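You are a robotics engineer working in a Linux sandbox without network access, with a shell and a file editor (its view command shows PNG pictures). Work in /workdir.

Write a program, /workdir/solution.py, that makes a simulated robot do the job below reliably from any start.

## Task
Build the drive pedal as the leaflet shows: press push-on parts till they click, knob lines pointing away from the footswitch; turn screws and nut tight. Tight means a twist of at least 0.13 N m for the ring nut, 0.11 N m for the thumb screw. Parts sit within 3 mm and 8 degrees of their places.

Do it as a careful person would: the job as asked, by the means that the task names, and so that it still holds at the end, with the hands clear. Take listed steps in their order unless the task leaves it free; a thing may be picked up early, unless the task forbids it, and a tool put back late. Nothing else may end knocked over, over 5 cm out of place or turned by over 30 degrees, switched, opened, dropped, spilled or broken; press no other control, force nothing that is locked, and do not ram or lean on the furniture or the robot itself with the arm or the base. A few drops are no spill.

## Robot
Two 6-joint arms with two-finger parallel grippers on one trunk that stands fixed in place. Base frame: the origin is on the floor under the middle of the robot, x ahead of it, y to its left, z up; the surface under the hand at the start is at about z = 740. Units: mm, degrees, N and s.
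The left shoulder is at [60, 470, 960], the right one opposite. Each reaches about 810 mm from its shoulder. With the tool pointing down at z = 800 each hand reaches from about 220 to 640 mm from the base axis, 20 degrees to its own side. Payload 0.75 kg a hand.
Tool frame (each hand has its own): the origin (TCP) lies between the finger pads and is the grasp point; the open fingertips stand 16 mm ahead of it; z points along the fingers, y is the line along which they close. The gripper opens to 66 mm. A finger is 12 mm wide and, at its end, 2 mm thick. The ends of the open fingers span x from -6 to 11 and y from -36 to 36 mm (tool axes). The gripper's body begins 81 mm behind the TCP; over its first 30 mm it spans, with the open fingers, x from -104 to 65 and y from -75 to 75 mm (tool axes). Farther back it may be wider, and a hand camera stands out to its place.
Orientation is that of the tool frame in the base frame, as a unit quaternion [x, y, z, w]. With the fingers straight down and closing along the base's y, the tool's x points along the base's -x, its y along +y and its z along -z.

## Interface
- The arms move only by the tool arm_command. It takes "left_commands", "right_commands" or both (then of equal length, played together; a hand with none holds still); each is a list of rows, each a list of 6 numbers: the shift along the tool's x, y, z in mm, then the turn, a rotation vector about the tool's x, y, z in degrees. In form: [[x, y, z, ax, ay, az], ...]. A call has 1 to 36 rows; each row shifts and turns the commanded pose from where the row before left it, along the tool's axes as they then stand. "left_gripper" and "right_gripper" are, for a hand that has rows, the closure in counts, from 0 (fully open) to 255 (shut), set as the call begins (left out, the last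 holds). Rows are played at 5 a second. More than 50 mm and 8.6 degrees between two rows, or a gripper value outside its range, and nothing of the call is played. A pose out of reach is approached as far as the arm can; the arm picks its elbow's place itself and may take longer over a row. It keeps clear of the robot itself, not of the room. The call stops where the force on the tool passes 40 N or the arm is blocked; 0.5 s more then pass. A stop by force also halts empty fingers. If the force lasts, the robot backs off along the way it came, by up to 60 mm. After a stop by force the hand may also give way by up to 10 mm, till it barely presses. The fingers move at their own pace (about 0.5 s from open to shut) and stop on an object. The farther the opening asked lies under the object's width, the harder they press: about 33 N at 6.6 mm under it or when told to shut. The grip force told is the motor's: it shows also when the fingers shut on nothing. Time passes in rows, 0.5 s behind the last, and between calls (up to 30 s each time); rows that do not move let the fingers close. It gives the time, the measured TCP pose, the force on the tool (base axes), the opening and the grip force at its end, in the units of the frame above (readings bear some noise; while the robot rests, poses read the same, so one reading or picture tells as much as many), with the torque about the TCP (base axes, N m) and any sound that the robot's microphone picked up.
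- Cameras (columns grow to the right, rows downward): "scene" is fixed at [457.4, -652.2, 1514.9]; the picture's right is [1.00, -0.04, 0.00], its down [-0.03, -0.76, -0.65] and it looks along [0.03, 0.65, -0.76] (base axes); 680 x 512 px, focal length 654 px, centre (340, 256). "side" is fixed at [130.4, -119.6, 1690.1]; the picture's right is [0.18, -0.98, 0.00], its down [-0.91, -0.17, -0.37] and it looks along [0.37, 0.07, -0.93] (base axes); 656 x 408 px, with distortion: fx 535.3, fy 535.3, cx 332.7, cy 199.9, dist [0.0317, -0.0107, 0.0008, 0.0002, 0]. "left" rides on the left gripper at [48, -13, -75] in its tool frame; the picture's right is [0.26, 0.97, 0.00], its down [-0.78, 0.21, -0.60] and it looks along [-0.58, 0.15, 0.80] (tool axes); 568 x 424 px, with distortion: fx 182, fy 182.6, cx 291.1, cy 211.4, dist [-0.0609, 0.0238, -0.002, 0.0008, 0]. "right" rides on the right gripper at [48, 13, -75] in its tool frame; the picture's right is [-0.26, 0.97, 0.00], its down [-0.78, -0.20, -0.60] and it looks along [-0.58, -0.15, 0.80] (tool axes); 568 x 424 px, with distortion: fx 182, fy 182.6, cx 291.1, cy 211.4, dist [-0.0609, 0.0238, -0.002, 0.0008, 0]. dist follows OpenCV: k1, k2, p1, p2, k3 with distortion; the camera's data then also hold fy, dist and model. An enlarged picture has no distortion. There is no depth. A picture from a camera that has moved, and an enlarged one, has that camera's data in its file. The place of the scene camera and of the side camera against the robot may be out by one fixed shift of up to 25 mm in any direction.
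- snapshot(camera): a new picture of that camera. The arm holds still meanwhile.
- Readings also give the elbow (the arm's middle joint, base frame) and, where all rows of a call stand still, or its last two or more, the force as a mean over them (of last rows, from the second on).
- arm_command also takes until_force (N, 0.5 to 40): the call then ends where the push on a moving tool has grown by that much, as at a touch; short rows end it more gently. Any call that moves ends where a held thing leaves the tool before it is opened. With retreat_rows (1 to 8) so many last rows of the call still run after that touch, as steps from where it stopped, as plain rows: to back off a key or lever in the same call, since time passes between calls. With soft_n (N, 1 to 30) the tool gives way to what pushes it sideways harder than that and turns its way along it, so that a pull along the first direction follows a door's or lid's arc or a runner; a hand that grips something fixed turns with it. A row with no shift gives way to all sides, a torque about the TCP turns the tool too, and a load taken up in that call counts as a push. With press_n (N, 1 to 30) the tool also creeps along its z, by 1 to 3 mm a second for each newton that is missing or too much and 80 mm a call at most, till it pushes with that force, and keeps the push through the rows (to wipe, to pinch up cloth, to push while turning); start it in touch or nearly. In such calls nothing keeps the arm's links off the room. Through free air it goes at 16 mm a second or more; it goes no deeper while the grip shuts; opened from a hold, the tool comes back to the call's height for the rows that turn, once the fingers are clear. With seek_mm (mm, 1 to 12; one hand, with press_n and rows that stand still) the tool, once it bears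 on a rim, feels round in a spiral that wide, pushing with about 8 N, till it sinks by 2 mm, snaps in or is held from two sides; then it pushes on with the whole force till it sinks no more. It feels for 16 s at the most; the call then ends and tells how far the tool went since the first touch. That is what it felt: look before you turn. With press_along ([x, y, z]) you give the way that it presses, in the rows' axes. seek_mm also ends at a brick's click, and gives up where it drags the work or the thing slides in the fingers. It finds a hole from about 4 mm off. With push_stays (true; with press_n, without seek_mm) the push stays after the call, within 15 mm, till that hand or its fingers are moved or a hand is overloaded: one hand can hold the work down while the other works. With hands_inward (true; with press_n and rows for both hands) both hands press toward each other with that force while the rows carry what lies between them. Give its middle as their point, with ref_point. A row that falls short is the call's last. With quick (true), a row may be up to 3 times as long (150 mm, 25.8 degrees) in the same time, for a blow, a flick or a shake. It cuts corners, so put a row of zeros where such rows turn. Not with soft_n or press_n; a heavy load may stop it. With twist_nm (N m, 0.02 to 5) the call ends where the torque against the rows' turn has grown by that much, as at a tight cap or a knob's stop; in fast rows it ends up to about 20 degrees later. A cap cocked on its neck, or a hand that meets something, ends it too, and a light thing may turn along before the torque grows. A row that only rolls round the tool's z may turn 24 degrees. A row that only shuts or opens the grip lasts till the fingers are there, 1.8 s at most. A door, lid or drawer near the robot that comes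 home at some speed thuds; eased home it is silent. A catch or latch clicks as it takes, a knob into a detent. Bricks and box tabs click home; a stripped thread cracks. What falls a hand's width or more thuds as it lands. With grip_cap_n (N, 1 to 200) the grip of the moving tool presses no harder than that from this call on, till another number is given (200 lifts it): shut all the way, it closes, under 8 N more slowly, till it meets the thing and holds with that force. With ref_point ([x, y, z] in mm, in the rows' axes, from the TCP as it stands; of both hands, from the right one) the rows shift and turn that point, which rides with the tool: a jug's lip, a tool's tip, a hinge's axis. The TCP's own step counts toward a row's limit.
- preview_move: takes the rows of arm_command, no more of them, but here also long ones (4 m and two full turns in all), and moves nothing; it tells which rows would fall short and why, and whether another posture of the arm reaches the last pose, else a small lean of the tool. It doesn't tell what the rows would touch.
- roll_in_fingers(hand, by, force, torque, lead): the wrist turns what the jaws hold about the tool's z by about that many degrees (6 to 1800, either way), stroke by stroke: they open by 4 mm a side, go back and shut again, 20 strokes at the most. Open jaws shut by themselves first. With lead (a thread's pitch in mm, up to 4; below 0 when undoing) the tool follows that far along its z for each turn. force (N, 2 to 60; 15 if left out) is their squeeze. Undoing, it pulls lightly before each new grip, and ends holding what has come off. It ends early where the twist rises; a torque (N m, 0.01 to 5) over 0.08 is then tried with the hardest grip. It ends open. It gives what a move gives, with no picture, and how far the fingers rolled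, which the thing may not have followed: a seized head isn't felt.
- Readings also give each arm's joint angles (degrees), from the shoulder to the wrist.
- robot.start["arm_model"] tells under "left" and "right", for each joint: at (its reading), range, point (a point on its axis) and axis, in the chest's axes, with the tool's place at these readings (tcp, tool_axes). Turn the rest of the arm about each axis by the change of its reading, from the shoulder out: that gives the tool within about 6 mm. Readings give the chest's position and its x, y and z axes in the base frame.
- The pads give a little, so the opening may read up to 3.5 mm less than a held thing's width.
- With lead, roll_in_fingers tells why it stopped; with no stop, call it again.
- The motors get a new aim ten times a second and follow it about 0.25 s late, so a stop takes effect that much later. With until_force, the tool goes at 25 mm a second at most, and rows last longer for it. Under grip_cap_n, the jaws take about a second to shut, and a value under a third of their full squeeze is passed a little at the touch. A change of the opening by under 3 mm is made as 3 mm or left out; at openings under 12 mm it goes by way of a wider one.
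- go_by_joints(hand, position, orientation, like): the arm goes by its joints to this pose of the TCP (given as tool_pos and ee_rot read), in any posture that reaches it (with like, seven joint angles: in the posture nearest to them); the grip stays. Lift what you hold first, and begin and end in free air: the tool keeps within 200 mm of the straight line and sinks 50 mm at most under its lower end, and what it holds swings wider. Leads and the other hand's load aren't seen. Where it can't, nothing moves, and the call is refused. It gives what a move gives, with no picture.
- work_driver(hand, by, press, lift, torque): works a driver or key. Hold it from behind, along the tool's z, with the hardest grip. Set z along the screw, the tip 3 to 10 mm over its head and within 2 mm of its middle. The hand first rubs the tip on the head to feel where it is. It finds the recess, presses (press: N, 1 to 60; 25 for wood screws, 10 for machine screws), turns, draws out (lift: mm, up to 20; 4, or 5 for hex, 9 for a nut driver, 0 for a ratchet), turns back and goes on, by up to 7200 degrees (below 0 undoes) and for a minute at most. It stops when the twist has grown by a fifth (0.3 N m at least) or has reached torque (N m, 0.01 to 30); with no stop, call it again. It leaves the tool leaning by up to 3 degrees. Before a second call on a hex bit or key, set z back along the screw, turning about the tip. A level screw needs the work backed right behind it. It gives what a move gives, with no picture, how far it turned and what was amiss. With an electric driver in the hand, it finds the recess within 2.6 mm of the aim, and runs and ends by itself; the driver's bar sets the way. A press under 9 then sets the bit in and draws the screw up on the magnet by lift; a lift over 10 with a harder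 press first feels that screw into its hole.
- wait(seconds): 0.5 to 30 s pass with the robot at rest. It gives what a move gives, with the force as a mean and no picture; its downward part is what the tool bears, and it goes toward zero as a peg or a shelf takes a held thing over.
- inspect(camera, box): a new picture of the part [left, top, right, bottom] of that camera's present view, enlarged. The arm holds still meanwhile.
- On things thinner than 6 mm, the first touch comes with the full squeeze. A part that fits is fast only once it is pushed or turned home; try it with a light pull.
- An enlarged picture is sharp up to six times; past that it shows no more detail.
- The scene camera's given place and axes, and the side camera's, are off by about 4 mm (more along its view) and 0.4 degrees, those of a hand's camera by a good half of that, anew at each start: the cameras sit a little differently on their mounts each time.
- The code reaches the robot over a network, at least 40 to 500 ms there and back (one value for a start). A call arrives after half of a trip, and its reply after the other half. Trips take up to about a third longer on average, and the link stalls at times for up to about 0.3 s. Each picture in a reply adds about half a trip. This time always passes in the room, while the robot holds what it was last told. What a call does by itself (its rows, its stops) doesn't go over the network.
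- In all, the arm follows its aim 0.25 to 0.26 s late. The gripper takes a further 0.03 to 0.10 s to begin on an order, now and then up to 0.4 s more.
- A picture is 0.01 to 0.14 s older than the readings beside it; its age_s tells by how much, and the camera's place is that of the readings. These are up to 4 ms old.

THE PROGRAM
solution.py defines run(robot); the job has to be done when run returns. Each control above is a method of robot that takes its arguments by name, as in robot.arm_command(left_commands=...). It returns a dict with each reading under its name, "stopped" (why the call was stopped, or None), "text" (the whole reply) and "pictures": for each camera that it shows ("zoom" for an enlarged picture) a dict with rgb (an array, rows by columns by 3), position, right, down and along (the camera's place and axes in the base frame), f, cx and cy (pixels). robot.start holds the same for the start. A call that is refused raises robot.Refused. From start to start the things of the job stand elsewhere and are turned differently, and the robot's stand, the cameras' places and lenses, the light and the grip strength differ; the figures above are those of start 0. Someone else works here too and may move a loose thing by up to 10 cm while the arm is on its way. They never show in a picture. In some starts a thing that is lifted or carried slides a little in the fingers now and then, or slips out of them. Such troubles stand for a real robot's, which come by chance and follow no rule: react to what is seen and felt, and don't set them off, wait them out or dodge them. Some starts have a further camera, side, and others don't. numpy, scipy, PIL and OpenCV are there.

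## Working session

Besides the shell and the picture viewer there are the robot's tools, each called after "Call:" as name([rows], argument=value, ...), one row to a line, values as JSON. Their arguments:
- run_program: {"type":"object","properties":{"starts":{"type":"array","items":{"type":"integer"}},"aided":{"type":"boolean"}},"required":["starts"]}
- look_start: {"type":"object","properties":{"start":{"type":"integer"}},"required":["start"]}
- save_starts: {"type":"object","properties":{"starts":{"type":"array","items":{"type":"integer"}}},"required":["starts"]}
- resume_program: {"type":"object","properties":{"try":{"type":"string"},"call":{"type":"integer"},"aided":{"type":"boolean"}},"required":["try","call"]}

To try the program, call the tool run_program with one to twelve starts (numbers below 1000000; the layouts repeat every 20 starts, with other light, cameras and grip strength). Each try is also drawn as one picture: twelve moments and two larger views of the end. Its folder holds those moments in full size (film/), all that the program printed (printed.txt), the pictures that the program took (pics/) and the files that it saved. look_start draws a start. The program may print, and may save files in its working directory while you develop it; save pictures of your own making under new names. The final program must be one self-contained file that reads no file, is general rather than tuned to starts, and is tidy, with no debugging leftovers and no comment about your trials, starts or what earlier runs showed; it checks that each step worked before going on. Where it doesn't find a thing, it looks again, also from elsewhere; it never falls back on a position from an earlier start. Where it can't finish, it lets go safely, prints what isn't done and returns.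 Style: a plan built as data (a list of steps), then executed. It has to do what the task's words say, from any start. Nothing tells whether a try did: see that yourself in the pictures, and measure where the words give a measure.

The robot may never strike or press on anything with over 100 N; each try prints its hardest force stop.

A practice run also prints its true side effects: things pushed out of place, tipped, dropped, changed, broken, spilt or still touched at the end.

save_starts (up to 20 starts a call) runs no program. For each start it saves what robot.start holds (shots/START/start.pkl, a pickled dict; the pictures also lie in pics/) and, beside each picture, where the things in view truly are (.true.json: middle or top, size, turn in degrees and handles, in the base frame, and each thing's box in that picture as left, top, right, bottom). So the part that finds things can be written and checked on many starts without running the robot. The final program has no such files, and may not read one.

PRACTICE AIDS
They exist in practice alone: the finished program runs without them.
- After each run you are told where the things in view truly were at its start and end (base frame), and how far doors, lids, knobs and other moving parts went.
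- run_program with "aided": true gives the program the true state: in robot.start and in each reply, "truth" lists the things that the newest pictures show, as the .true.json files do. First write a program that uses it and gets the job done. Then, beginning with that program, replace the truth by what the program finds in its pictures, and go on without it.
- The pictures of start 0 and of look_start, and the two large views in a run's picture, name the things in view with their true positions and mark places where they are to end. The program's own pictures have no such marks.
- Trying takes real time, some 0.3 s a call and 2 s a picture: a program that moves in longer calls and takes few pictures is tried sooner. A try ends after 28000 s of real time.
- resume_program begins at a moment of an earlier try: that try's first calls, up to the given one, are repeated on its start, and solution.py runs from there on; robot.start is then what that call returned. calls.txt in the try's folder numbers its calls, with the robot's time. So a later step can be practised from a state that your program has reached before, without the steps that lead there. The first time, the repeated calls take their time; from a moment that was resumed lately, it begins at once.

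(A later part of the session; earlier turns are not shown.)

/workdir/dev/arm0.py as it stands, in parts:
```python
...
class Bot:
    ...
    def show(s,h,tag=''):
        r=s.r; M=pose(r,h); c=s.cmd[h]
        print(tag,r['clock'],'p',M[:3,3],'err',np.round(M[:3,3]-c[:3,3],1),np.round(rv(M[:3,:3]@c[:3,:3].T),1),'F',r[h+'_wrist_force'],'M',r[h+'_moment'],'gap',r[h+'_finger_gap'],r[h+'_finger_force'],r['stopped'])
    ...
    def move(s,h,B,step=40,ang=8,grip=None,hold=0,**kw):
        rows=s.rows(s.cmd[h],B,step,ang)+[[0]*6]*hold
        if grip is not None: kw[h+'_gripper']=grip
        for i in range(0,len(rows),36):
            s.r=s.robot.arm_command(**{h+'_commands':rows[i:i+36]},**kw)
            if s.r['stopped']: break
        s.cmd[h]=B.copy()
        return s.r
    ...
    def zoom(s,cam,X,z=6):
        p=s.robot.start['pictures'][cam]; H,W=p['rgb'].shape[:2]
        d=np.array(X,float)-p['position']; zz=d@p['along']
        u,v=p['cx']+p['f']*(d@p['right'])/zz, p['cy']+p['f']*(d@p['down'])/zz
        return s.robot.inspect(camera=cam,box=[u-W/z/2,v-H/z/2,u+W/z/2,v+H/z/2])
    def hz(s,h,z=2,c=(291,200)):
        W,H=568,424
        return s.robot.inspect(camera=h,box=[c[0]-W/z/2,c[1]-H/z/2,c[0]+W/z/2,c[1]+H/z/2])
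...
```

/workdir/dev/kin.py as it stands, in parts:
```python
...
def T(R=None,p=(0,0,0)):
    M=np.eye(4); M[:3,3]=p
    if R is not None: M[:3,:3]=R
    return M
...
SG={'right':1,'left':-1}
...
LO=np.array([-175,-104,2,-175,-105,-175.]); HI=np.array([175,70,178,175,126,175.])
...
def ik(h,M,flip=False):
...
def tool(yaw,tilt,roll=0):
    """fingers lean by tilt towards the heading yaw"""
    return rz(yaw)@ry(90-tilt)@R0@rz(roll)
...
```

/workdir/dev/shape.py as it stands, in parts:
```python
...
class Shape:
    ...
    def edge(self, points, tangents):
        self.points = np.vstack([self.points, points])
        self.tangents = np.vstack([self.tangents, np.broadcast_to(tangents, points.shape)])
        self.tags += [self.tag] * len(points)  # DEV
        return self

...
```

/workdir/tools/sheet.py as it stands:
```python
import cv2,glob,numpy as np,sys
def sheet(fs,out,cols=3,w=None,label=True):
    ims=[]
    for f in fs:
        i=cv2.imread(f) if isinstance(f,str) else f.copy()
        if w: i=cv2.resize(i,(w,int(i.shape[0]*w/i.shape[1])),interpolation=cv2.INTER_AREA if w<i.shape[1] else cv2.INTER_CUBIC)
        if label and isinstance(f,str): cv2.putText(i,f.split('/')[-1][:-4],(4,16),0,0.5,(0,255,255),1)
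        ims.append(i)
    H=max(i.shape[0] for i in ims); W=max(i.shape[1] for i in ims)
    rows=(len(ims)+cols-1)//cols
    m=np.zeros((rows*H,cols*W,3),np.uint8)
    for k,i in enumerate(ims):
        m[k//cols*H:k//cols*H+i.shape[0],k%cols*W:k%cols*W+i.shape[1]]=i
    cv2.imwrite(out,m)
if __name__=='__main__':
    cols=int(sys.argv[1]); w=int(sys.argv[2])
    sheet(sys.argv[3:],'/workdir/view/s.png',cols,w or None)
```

Call:
run_program(starts=[5], aided=true)

```text
start 5: the program crashed; ended at 39 s after 22 calls; force stops 0; side effects: none; picture: runs/007_start5/film.png
truly, at the start (base frame, mm): block battery middle [416.0, 215.0, 757.0], turned -109.0 degrees; circuit board middle [530.0, 126.0, 781.0], turned -90.0 degrees; pedal shell middle [530.0, 40.0, 766.0], turned -90.0 degrees; nylon washer middle [545.0, -150.0, 758.0], turned -90.0 degrees; transistor middle [587.0, -117.0, 753.0], turned 159.0 degrees; transistor middle [637.0, -242.0, 753.0], turned 166.0 degrees; transistor middle [574.0, -253.0, 753.0], turned -160.0 degrees; blue capacitor middle [640.0, -276.0, 754.0], turned 101.0 degrees; yellow capacitor middle [569.0, -288.0, 754.0], turned 150.0 degrees; red lamp middle [641.0, -326.0, 753.0], turned 32.0 degrees; ring nut middle [545.0, -205.0, 761.0], turned -90.0 degrees; footswitch cap middle [445.0, -223.0, 755.0], turned 122.0 degrees; pointer knob middle [359.0, -88.0, 748.0], turned -179.0 degrees; pointer knob middle [378.0, -295.0, 748.0], turned 140.0 degrees; pointer knob middle [496.0, -285.0, 757.0], turned -128.0 degrees; thumb screw middle [679.0, -256.0, 748.0], turned -13.0 degrees
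truly, at the end (base frame, mm): block battery middle [315.0, 253.0, 757.0], turned -122.0 degrees; circuit board middle [406.0, 142.0, 781.0], turned -102.0 degrees; pedal shell middle [387.0, 58.0, 766.0], turned -102.0 degrees; nylon washer middle [362.0, -130.0, 758.0], turned -101.0 degrees; transistor middle [415.0, -108.0, 754.0], turned -31.0 degrees; transistor middle [556.0, -273.0, 745.0], turned -11.0 degrees; transistor middle [386.0, -234.0, 754.0], turned 9.0 degrees; blue capacitor middle [587.0, -285.0, 745.0], turned -67.0 degrees; yellow capacitor middle [369.0, -276.0, 754.0], turned -39.0 degrees; red lamp middle [590.0, -342.0, 744.0], turned -2.0 degrees; ring nut middle [351.0, -184.0, 761.0], turned -101.0 degrees; footswitch cap middle [250.0, -182.0, 755.0], turned 111.0 degrees; pointer knob middle [234.0, -59.0, 748.0], turned -173.0 degrees; pointer knob middle [194.0, -257.0, 748.0], turned 150.0 degrees; pointer knob middle [289.0, -253.0, 757.0], turned -139.0 degrees; thumb screw middle [679.0, -256.0, 748.0], turned -13.0 degrees
 6.6 p [469.6 -79.9 774.8] err [2.6 2.1 5.8] [ 0.3 -0.2 -0.2] F [2.1, 1.5, 3.2] M [-0.13, 0.19, -0.03] gap 33.0 0.1 None
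 8.4 p [469.2 -80.1 773.5] err [2.2 1.9 4.5] [ 0.3 -0.2  0.6] F [8.5, 6.6, 9.0] M [-0.13, 0.38, 0.23] gap 1.2 32.8 None
 11.0 p [452.6 -81.5 773.8] err [18.9 -6.5  1.8] [ 0.3 -1.6 -0.5] F [23.6, 12.5, 2.4] M [-0.12, 0.3, 0.16] gap 1.2 32.9 None
[529.0, -154.0, 758.0] -92.0
 14.1 p [427.9 -79.4 773.8] err [ 27.6 -11.4   1.8] [ 0.2 -1.9 -2.6] F [25.9, 8.6, 1.2] M [-0.05, 0.26, -0.26] gap 1.2 33.3 None
[501.0, -157.0, 758.0] -95.0
 17.2 p [396.9 -72.7 773.4] err [ 29.9 -11.7   1.4] [ 0.  -1.8 -3.4] F [23.0, 5.7, 2.8] M [-0.02, 0.12, -0.41] gap 1.5 33.0 None
[467.0, -154.0, 758.0] -98.0
 20.3 p [358.4 -63.4 772.9] err [24.7 -9.4  0.9] [-0.2 -1.6 -2.9] F [15.8, -0.8, 5.4] M [0.13, -0.48, -0.3] gap 2.5 33.3 None
[425.0, -150.0, 758.0] -102.0
 23.4 p [331.6 -55.7 772.5] err [31.3 -8.7  0.5] [ 0.  -2.1 -3.2] F [17.1, 1.8, 3.0] M [0.24, -0.53, -0.39] gap 3.0 33.4 None
[389.0, -144.0, 758.0] -105.0
 26.5 p [290.4 -43.8 772.2] err [23.4 -3.8  0.2] [ 0.1 -1.6 -2.6] F [16.3, 7.2, 2.5] M [0.03, -0.1, -0.35] gap 2.2 33.2 None
[362.0, -130.0, 758.0] -101.0
 38.8 p [400.  -18.6 952.5] err [0.  1.4 2.5] [ 0.  -0.1 -0.1] F [-4.9, -3.9, -0.2] M [-0.02, -0.17, -0.07] gap 66.0 0.1 None
Traceback (most recent call last):
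  File "solution.py", line 20, in run
    b.move('right',b.cmd['right'],grip=g,hold=3); b.show('right'); b.hz('right',1.05); b.hz('right',3,(291,180))
                                                                   ~~~~^^^^^^^^^^^^^^
  File "/workdir/dev/arm0.py", line 32, in hz
    return s.robot.inspect(camera=h,box=[c[0]-W/z/2,c[1]-H/z/2,c[0]+W/z/2,c[1]+H/z/2])
           ~~~~~~~~~~~~~~~^^^^^^^^^^^^^^^^^^^^^^^^^^^^^^^^^^^^^^^^^^^^^^^^^^^^^^^^^^^^
Refused: -1.904761904761898 is not a number from 0 to 424
```

View /workdir/runs/007_start5/film.png

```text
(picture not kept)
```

```bash
cd /workdir && tail -6 runs/007_start5/calls.txt
cat > solution.py <<'E'
import sys,pickle; sys.path.insert(0,'/workdir/dev')
from arm0 import *
def run(robot):
    b=Bot(robot)
    b.cmd['right']=T(tool(90,45),(400,-20,950));b.cmd['left']=T(tool(-90,45),(400,60,1000))
    log=[]
    def shot(tag,h,z,c=(291,200)):
        r=b.hz(h,z,c); log.append((tag,h,r['pictures']['zoom'],b.r,b.cmd[h]))
    b.move('left',T(tool(-90,45),(400,200,1000)))
    for g in (0,128,215,255):
        b.move('right',b.cmd['right'],grip=g,hold=3); b.show('right'); shot(f'finger{g}','right',1.2); shot(f'finger{g}','right',3,(291,180))
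    b.move('left',T(tool(-90,40),(400,10,1010)),grip=0)
    for roll in (90,0,-90):
        b.move('right',T(tool(90,90,roll),(400,30,930)),grip=128); b.show('right'); shot(f'other{roll}','left',1.6,(291,140)); b.zoom('scene',(400,-20,930),3)
    rng=np.random.default_rng(0)
    b.move('left',T(tool(0,0),(300,300,1000)))
    b.move('right',T(tool(0,0),(330,-100,930)),grip=0)
    for h,o in (('right','left'),('left','right')):
        for i in range(22):
            while 1:
                s=SG[h]
                p=np.array([rng.uniform(280,440),rng.uniform(-200,40) if s>0 else rng.uniform(-80,150),rng.uniform(835,900)])
                yaw=s*40+rng.uniform(-60,60); M=T(tool(yaw,rng.uniform(0,25) if i%2 else 0,rng.uniform(-100,100) if i%3==0 else 0),p)
                q=ik(h,M)
                if q is not None and (q>LO+5).all() and (q<HI-5).all(): break
            b.move(h,M,hold=1); shot('pose',h,1.6,(291,150))
        b.move(h,T(tool(0,0),(300,-300*s,1000)))
    pickle.dump(log,open('log.pkl','wb'))
E
```

```text
16 26.8 s snapshot
17 28.8 s arm_command
18 30.4 s arm_command
19 33.8 s arm_command
20 37.2 s arm_command
21 38.8 s arm_command
```

Call:
resume_program(try="007_start5", call=21)

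```text
start 5: the program crashed; ended at 57 s after 16 calls; force stops 0; side effects: none; picture: runs/008_start5/film.png
truly, at the start (base frame, mm): block battery middle [416.0, 215.0, 757.0], turned -109.0 degrees; circuit board middle [530.0, 126.0, 781.0], turned -90.0 degrees; pedal shell middle [530.0, 40.0, 766.0], turned -90.0 degrees; nylon washer middle [545.0, -150.0, 758.0], turned -90.0 degrees; transistor middle [587.0, -117.0, 753.0], turned 159.0 degrees; transistor middle [637.0, -242.0, 753.0], turned 166.0 degrees; transistor middle [574.0, -253.0, 753.0], turned -160.0 degrees; blue capacitor middle [640.0, -276.0, 754.0], turned 101.0 degrees; yellow capacitor middle [569.0, -288.0, 754.0], turned 150.0 degrees; red lamp middle [641.0, -326.0, 753.0], turned 32.0 degrees; ring nut middle [545.0, -205.0, 761.0], turned -90.0 degrees; footswitch cap middle [445.0, -223.0, 755.0], turned 122.0 degrees; pointer knob middle [359.0, -88.0, 748.0], turned -179.0 degrees; pointer knob middle [378.0, -295.0, 748.0], turned 140.0 degrees; pointer knob middle [496.0, -285.0, 757.0], turned -128.0 degrees; thumb screw middle [679.0, -256.0, 748.0], turned -13.0 degrees
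truly, at the end (base frame, mm): block battery middle [315.0, 253.0, 757.0], turned -122.0 degrees; circuit board middle [406.0, 142.0, 781.0], turned -102.0 degrees; pedal shell middle [387.0, 58.0, 766.0], turned -102.0 degrees; nylon washer middle [362.0, -130.0, 758.0], turned -101.0 degrees; transistor middle [415.0, -108.0, 754.0], turned -31.0 degrees; transistor middle [556.0, -273.0, 745.0], turned -11.0 degrees; transistor middle [386.0, -234.0, 754.0], turned 9.0 degrees; blue capacitor middle [587.0, -285.0, 745.0], turned -67.0 degrees; yellow capacitor middle [369.0, -276.0, 754.0], turned -39.0 degrees; red lamp middle [590.0, -342.0, 744.0], turned -2.0 degrees; ring nut middle [351.0, -184.0, 761.0], turned -101.0 degrees; footswitch cap middle [250.0, -182.0, 755.0], turned 111.0 degrees; pointer knob middle [234.0, -59.0, 748.0], turned -173.0 degrees; pointer knob middle [194.0, -257.0, 748.0], turned 150.0 degrees; pointer knob middle [289.0, -253.0, 757.0], turned -139.0 degrees; thumb screw middle [679.0, -256.0, 748.0], turned -13.0 degrees
 42.1 p [400.4 -18.4 952.4] err [0.4 1.6 2.4] [ 0.  -0.1 -0.1] F [-4.4, -2.6, 1.1] M [-0.02, -0.09, -0.05] gap 66.0 0.0 None
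 44.9 p [400.4 -18.  952.6] err [0.4 2.  2.6] [ 0.2 -0.1 -0.1] F [0.0, -1.2, 1.8] M [-0.07, 0.02, 0.07] gap 33.0 0.0 None
 47.6 p [400.5 -18.5 952.2] err [0.5 1.5 2.2] [ 0.1 -0.2  0.1] F [-5.5, -5.0, 0.2] M [0.1, -0.15, -0.16] gap 10.0 0.0 None
 50.4 p [400.5 -18.  952.5] err [0.5 2.  2.5] [ 0.2 -0.3  0.2] F [-1.4, -0.8, 2.1] M [-0.09, 0.01, 0.06] gap 0.0 26.1 None
 56.7 p [403.4  32.  935.2] err [3.4 2.  5.2] [-0.2 -1.1  0. ] F [1.6, 1.4, 3.0] M [-0.26, -0.02, -0.11] gap 33.0 0.0 None
Traceback (most recent call last):
  File "solution.py", line 14, in run
    b.move('right',T(tool(90,90,roll),(400,30,930)),grip=128); b.show('right'); shot(f'other{roll}','left',1.6,(291,140)); b.zoom('scene',(400,-20,930),3)
                                                                                                                           ~~~~~~^^^^^^^^^^^^^^^^^^^^^^^^^
  File "/workdir/dev/arm0.py", line 26, in zoom
    p=s.robot.start['pictures'][cam]; H,W=p['rgb'].shape[:2]
      ~~~~~~~~~~~~~~~~~~~~~~~~~^^^^^
KeyError: 'scene'
```

```bash
cd /workdir && sed -i "s/; b.zoom('scene',(400,-20,930),3)//" solution.py
```

```text
(no output)
```

Call:
resume_program(try="007_start5", call=21)

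```text
start 5: the program ran to its end; ended at 229 s after 112 calls; force stops 0; side effects: none; picture: runs/009_start5/film.png
truly, at the start (base frame, mm): block battery middle [416.0, 215.0, 757.0], turned -109.0 degrees; circuit board middle [530.0, 126.0, 781.0], turned -90.0 degrees; pedal shell middle [530.0, 40.0, 766.0], turned -90.0 degrees; nylon washer middle [545.0, -150.0, 758.0], turned -90.0 degrees; transistor middle [587.0, -117.0, 753.0], turned 159.0 degrees; transistor middle [637.0, -242.0, 753.0], turned 166.0 degrees; transistor middle [574.0, -253.0, 753.0], turned -160.0 degrees; blue capacitor middle [640.0, -276.0, 754.0], turned 101.0 degrees; yellow capacitor middle [569.0, -288.0, 754.0], turned 150.0 degrees; red lamp middle [641.0, -326.0, 753.0], turned 32.0 degrees; ring nut middle [545.0, -205.0, 761.0], turned -90.0 degrees; footswitch cap middle [445.0, -223.0, 755.0], turned 122.0 degrees; pointer knob middle [359.0, -88.0, 748.0], turned -179.0 degrees; pointer knob middle [378.0, -295.0, 748.0], turned 140.0 degrees; pointer knob middle [496.0, -285.0, 757.0], turned -128.0 degrees; thumb screw middle [679.0, -256.0, 748.0], turned -13.0 degrees
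truly, at the end (base frame, mm): block battery middle [315.0, 253.0, 757.0], turned -122.0 degrees; circuit board middle [406.0, 142.0, 781.0], turned -102.0 degrees; pedal shell middle [387.0, 58.0, 766.0], turned -102.0 degrees; nylon washer middle [362.0, -130.0, 758.0], turned -101.0 degrees; transistor middle [415.0, -108.0, 754.0], turned -31.0 degrees; transistor middle [556.0, -273.0, 745.0], turned -11.0 degrees; transistor middle [386.0, -234.0, 754.0], turned 9.0 degrees; blue capacitor middle [587.0, -285.0, 745.0], turned -67.0 degrees; yellow capacitor middle [369.0, -276.0, 754.0], turned -39.0 degrees; red lamp middle [590.0, -342.0, 744.0], turned -2.0 degrees; ring nut middle [351.0, -184.0, 761.0], turned -101.0 degrees; footswitch cap middle [250.0, -182.0, 755.0], turned 111.0 degrees; pointer knob middle [234.0, -59.0, 748.0], turned -173.0 degrees; pointer knob middle [194.0, -257.0, 748.0], turned 150.0 degrees; pointer knob middle [289.0, -253.0, 757.0], turned -139.0 degrees; thumb screw middle [679.0, -256.0, 748.0], turned -13.0 degrees
 42.1 p [400.4 -18.4 952.4] err [0.4 1.6 2.4] [ 0.  -0.1 -0.1] F [-4.4, -2.6, 1.1] M [-0.02, -0.09, -0.05] gap 66.0 0.0 None
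 44.8 p [400.4 -18.  952.6] err [0.4 2.  2.6] [ 0.2 -0.1 -0.1] F [0.0, -1.2, 1.8] M [-0.07, 0.02, 0.07] gap 33.0 0.0 None
 47.6 p [400.5 -18.5 952.2] err [0.5 1.5 2.2] [ 0.1 -0.2  0.1] F [-5.5, -5.0, 0.2] M [0.1, -0.15, -0.16] gap 10.0 0.0 None
 50.3 p [400.5 -18.  952.5] err [0.5 2.  2.5] [ 0.2 -0.3  0.2] F [-1.4, -0.8, 2.1] M [-0.09, 0.01, 0.06] gap 0.0 26.1 None
 56.7 p [403.4  32.  935.2] err [3.4 2.  5.2] [-0.2 -1.1  0. ] F [1.6, 1.4, 3.0] M [-0.26, -0.02, -0.11] gap 33.0 0.0 None
 60.5 p [401.5  31.8 932.8] err [1.5 1.8 2.8] [ 0.1 -0.  -0.1] F [-2.0, -1.8, 1.6] M [0.08, 0.05, -0.01] gap 33.0 0.0 None
 62.8 p [399.9  32.  932. ] err [-0.1  2.   2. ] [-0.3 58.   0.2] F [-2.1, -2.3, 0.5] M [0.22, 0.07, 0.11] gap 33.0 0.0 None
```

```bash
cd /workdir && python3 tools/sheet.py 4 500 $(ls runs/009_start5/pics/*zoom.png | head -12)
```

```text
(no output)
```

View /workdir/view/s.png

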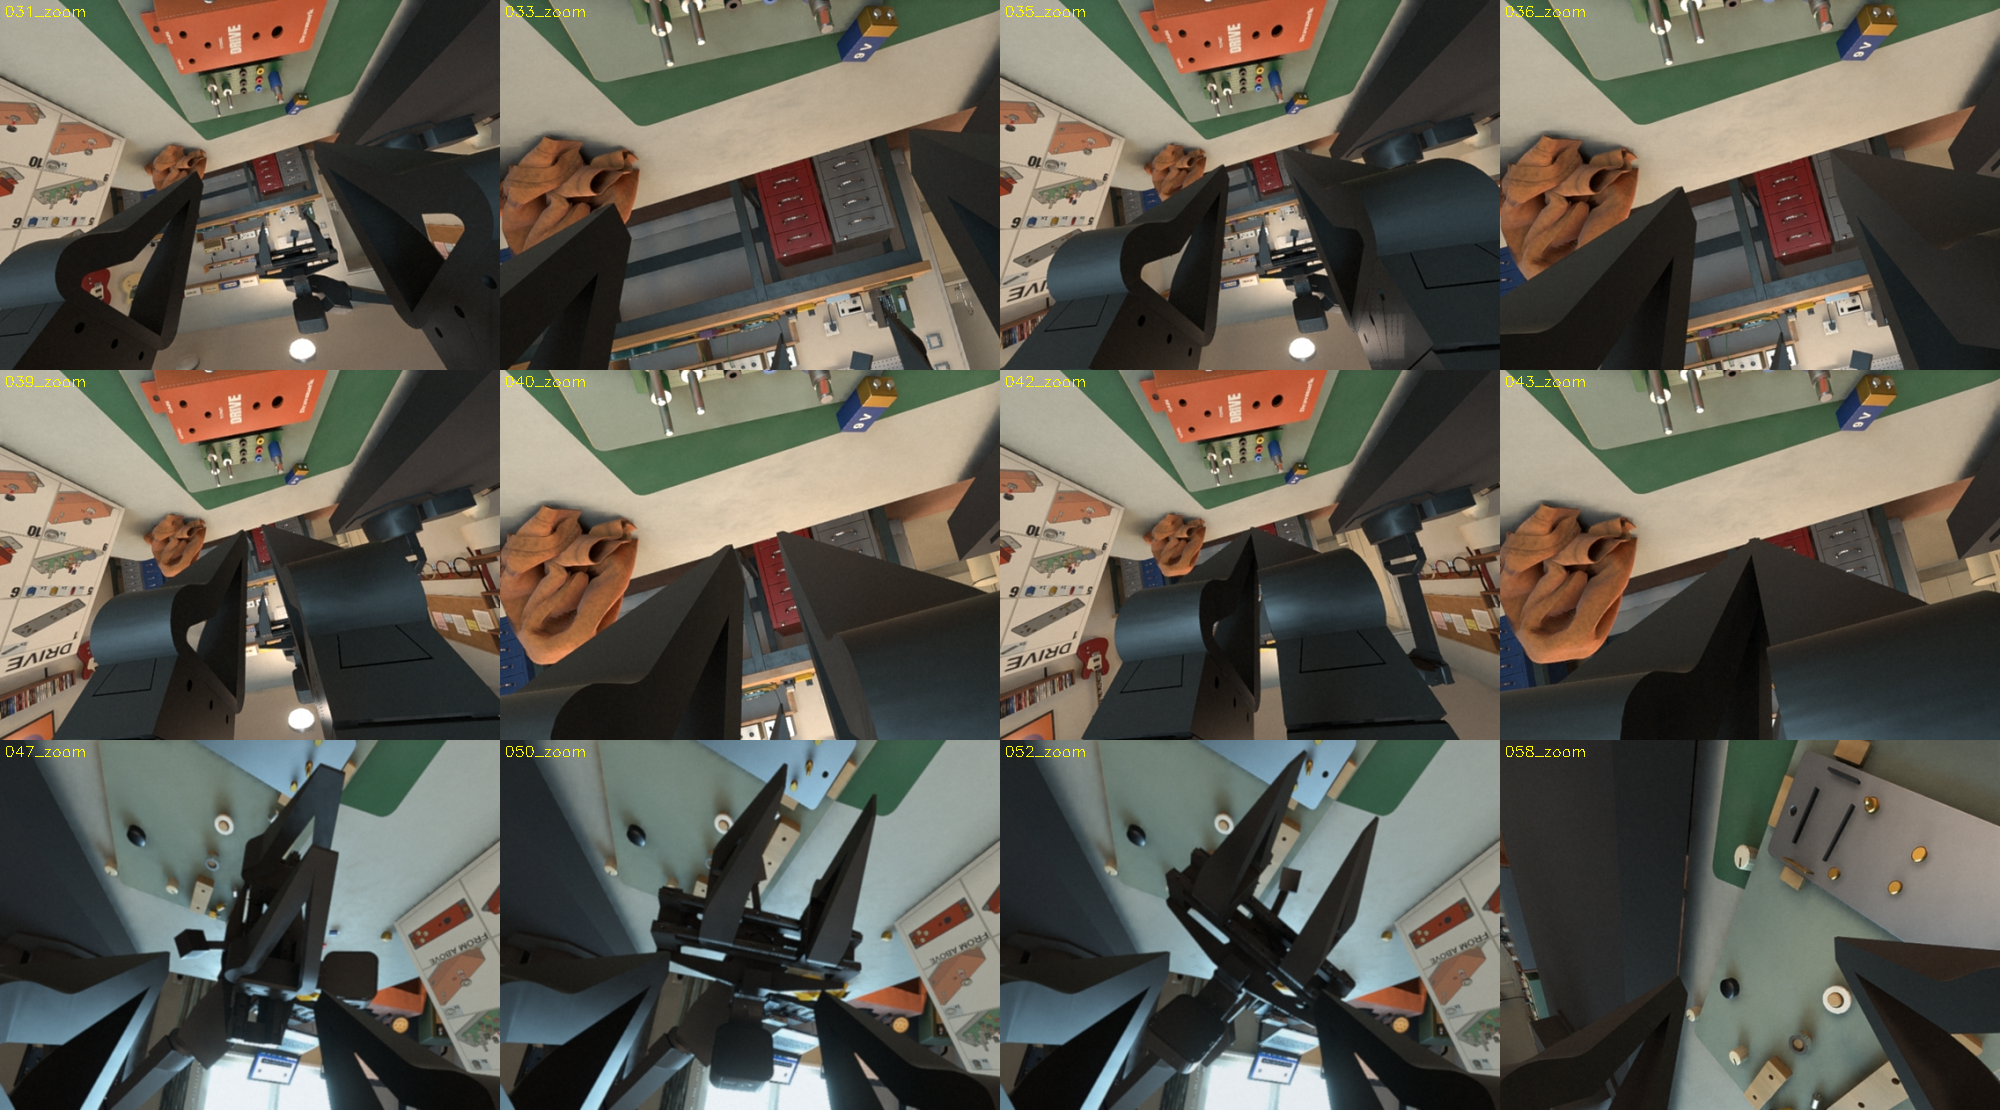

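```bash
cd /workdir && ls dev tools runs && wc -l dev/*.py && cat dev/kin.py dev/geom.py
```

```text
dev:
__pycache__
arm0.py
dv.py
geom.py
kin.py
models.py
shape.py
vis.py

runs:
002_start6
003_start5
004_start5
005_start5
006_start0
006_start1
006_start12
006_start8
007_start5
008_start5
009_start5

tools:
geofit.py
m2.py
montage.py
ortho.py
sheet.py
tri.py
truths.py
   36 dev/arm0.py
   11 dev/dv.py
   89 dev/geom.py
   49 dev/kin.py
   54 dev/models.py
   88 dev/shape.py
   99 dev/vis.py
  426 total
import numpy as np
from scipy.spatial.transform import Rotation as Rot
D=np.pi/180
def rx(a): c,s=np.cos(a*D),np.sin(a*D); return np.array([[1,0,0],[0,c,-s],[0,s,c]])
def ry(a): c,s=np.cos(a*D),np.sin(a*D); return np.array([[c,0,s],[0,1,0],[-s,0,c]])
def rz(a): c,s=np.cos(a*D),np.sin(a*D); return np.array([[c,-s,0],[s,c,0],[0,0,1]])
def T(R=None,p=(0,0,0)):
    M=np.eye(4); M[:3,3]=p
    if R is not None: M[:3,:3]=R
    return M
def inv(M): return T(M[:3,:3].T,-M[:3,:3].T@M[:3,3])
def rv(R): return Rot.from_matrix(R).as_rotvec()/D
def Rv(v): return Rot.from_rotvec(np.asarray(v,float)*D).as_matrix()
SH={'right':np.array([60,-470,960.]),'left':np.array([60,470,960.])}
SG={'right':1,'left':-1}
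R0=np.array([[0,0,1],[0,1,0],[-1,0,0.]])
LO=np.array([-175,-104,2,-175,-105,-175.]); HI=np.array([175,70,178,175,126,175.])
UP=np.array([59.55,0,300]); L2=300.; L3=199.7
def fk(h,q):
    s=SG[h]
    A=rz(s*q[0])@ry(q[1]); e=SH[h]+A@UP
    B=A@ry(q[2]-90); w=e+B[:,0]*L2
    C=B@rx(s*q[3])@ry(q[4])@rx(s*q[5])@R0
    return T(C,w+C[:,2]*L3)
def ik(h,M,flip=False):
    s=SG[h]; w=M[:3,3]-M[:3,2]*L3-SH[h]
    psi=np.arctan2(w[1],w[0])/D; r=np.hypot(w[0],w[1]); d=np.linalg.norm(w); L1=np.linalg.norm(UP)
    if d>L1+L2-1e-6: return None
    off=np.arctan2(UP[0],UP[2])/D
    a=np.arccos((L1*L1+d*d-L2*L2)/(2*L1*d))/D
    q2=np.arctan2(r,w[2])/D-a-off
    q3=180-np.arccos((L1*L1+L2*L2-d*d)/(2*L1*L2))/D+off
    W=(rz(psi)@ry(q2+q3-90)).T@M[:3,:3]@R0.T
    q5=np.arccos(np.clip(W[0,0],-1,1))/D; q4=np.arctan2(W[1,0],-W[2,0])/D; q6=np.arctan2(W[0,1],W[0,2])/D
    if flip: q5=-q5; q4=(q4+360)%360-180; q6=(q6+360)%360-180
    return np.array([s*psi,q2,q3,s*q4,q5,s*q6])
def tool(yaw,tilt,roll=0):
    """fingers lean by tilt towards the heading yaw"""
    return rz(yaw)@ry(90-tilt)@R0@rz(roll)
def q6(r,h):
    q=r[h+'_joint angles']; return np.array(q[:2]+q[3:])
def pose(r,h): return T(Rot.from_quat(r[h+'_ee_rot']).as_matrix(),r[h+'_tool_pos'])
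if __name__=='__main__':
    import pickle
    for s in range(0,20,3):
        d=pickle.load(open(f'/workdir/shots/{s}/start.pkl','rb'))
        for h in SH:
            a=d['arm_model'][h]; q=np.array(a['at'][:2]+a['at'][3:]); M=fk(h,q)
            print(s,h,np.round(M[:3,3]-a['tcp']-[0,0,960],2),np.round(M[:3,3]-d[h+'_tool_pos'],2),np.round(rv(M[:3,:3].T@np.array(a['tool_axes']).T),2),np.round(ik(h,M)-q,3))
import numpy as np
import cv2
from scipy.spatial.transform import Rotation

# ---------------------------------------------------------------- geometry (mm, degrees)

DEG = np.pi / 180
EX, EY, EZ = np.eye(3)


def turn(vector):
    return cv2.Rodrigues(np.asarray(vector, float) * DEG)[0]


def turn_vector(rotation):
    return Rotation.from_matrix(rotation).as_rotvec() / DEG


def rx(angle):
    return turn(EX * angle)


def ry(angle):
    return turn(EY * angle)


def rz(angle):
    return turn(EZ * angle)


def frame(position=(0, 0, 0), rotation=None):
    pose = np.eye(4)
    pose[:3, 3] = position
    if rotation is not None:
        pose[:3, :3] = rotation
    return pose


def inverse(pose):
    return frame(-pose[:3, :3].T @ pose[:3, 3], pose[:3, :3].T)


def apply(pose, points):
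    return np.asarray(points, float) @ pose[:3, :3].T + pose[:3, 3]


def shifted(pose, shift):
    return frame(pose[:3, 3] + shift, pose[:3, :3])


def nudged(pose, step):
    """The pose after a small shift and turn about its own origin, both in the outer axes."""
    return frame(pose[:3, 3] + step[:3], turn(step[3:]) @ pose[:3, :3])


def difference(pose, other):
    return np.r_[pose[:3, 3] - other[:3, 3], turn_vector(pose[:3, :3] @ other[:3, :3].T)]


def norm(vector):
    return float(np.linalg.norm(vector))


def unit(vector):
    return np.asarray(vector, float) / (np.linalg.norm(vector, axis=-1, keepdims=True) + 1e-12)


def wrap(angle, period=360):
    return (angle + period / 2) % period - period / 2


def heading(vector):
    return np.arctan2(vector[1], vector[0]) / DEG


def along(angle):
    return np.array([np.cos(angle * DEG), np.sin(angle * DEG), 0])


def angle_between(a, b):
    return np.arccos(np.clip(unit(a) @ unit(b), -1, 1)) / DEG


def aligning(a, b):
    """The shortest rotation that takes direction a to direction b."""
    axis = np.cross(a, b)
    if norm(axis) < 1e-9:
        axis = np.cross(a, [0.3, 0.5, 0.8])
    return turn(unit(axis) * angle_between(a, b))
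```

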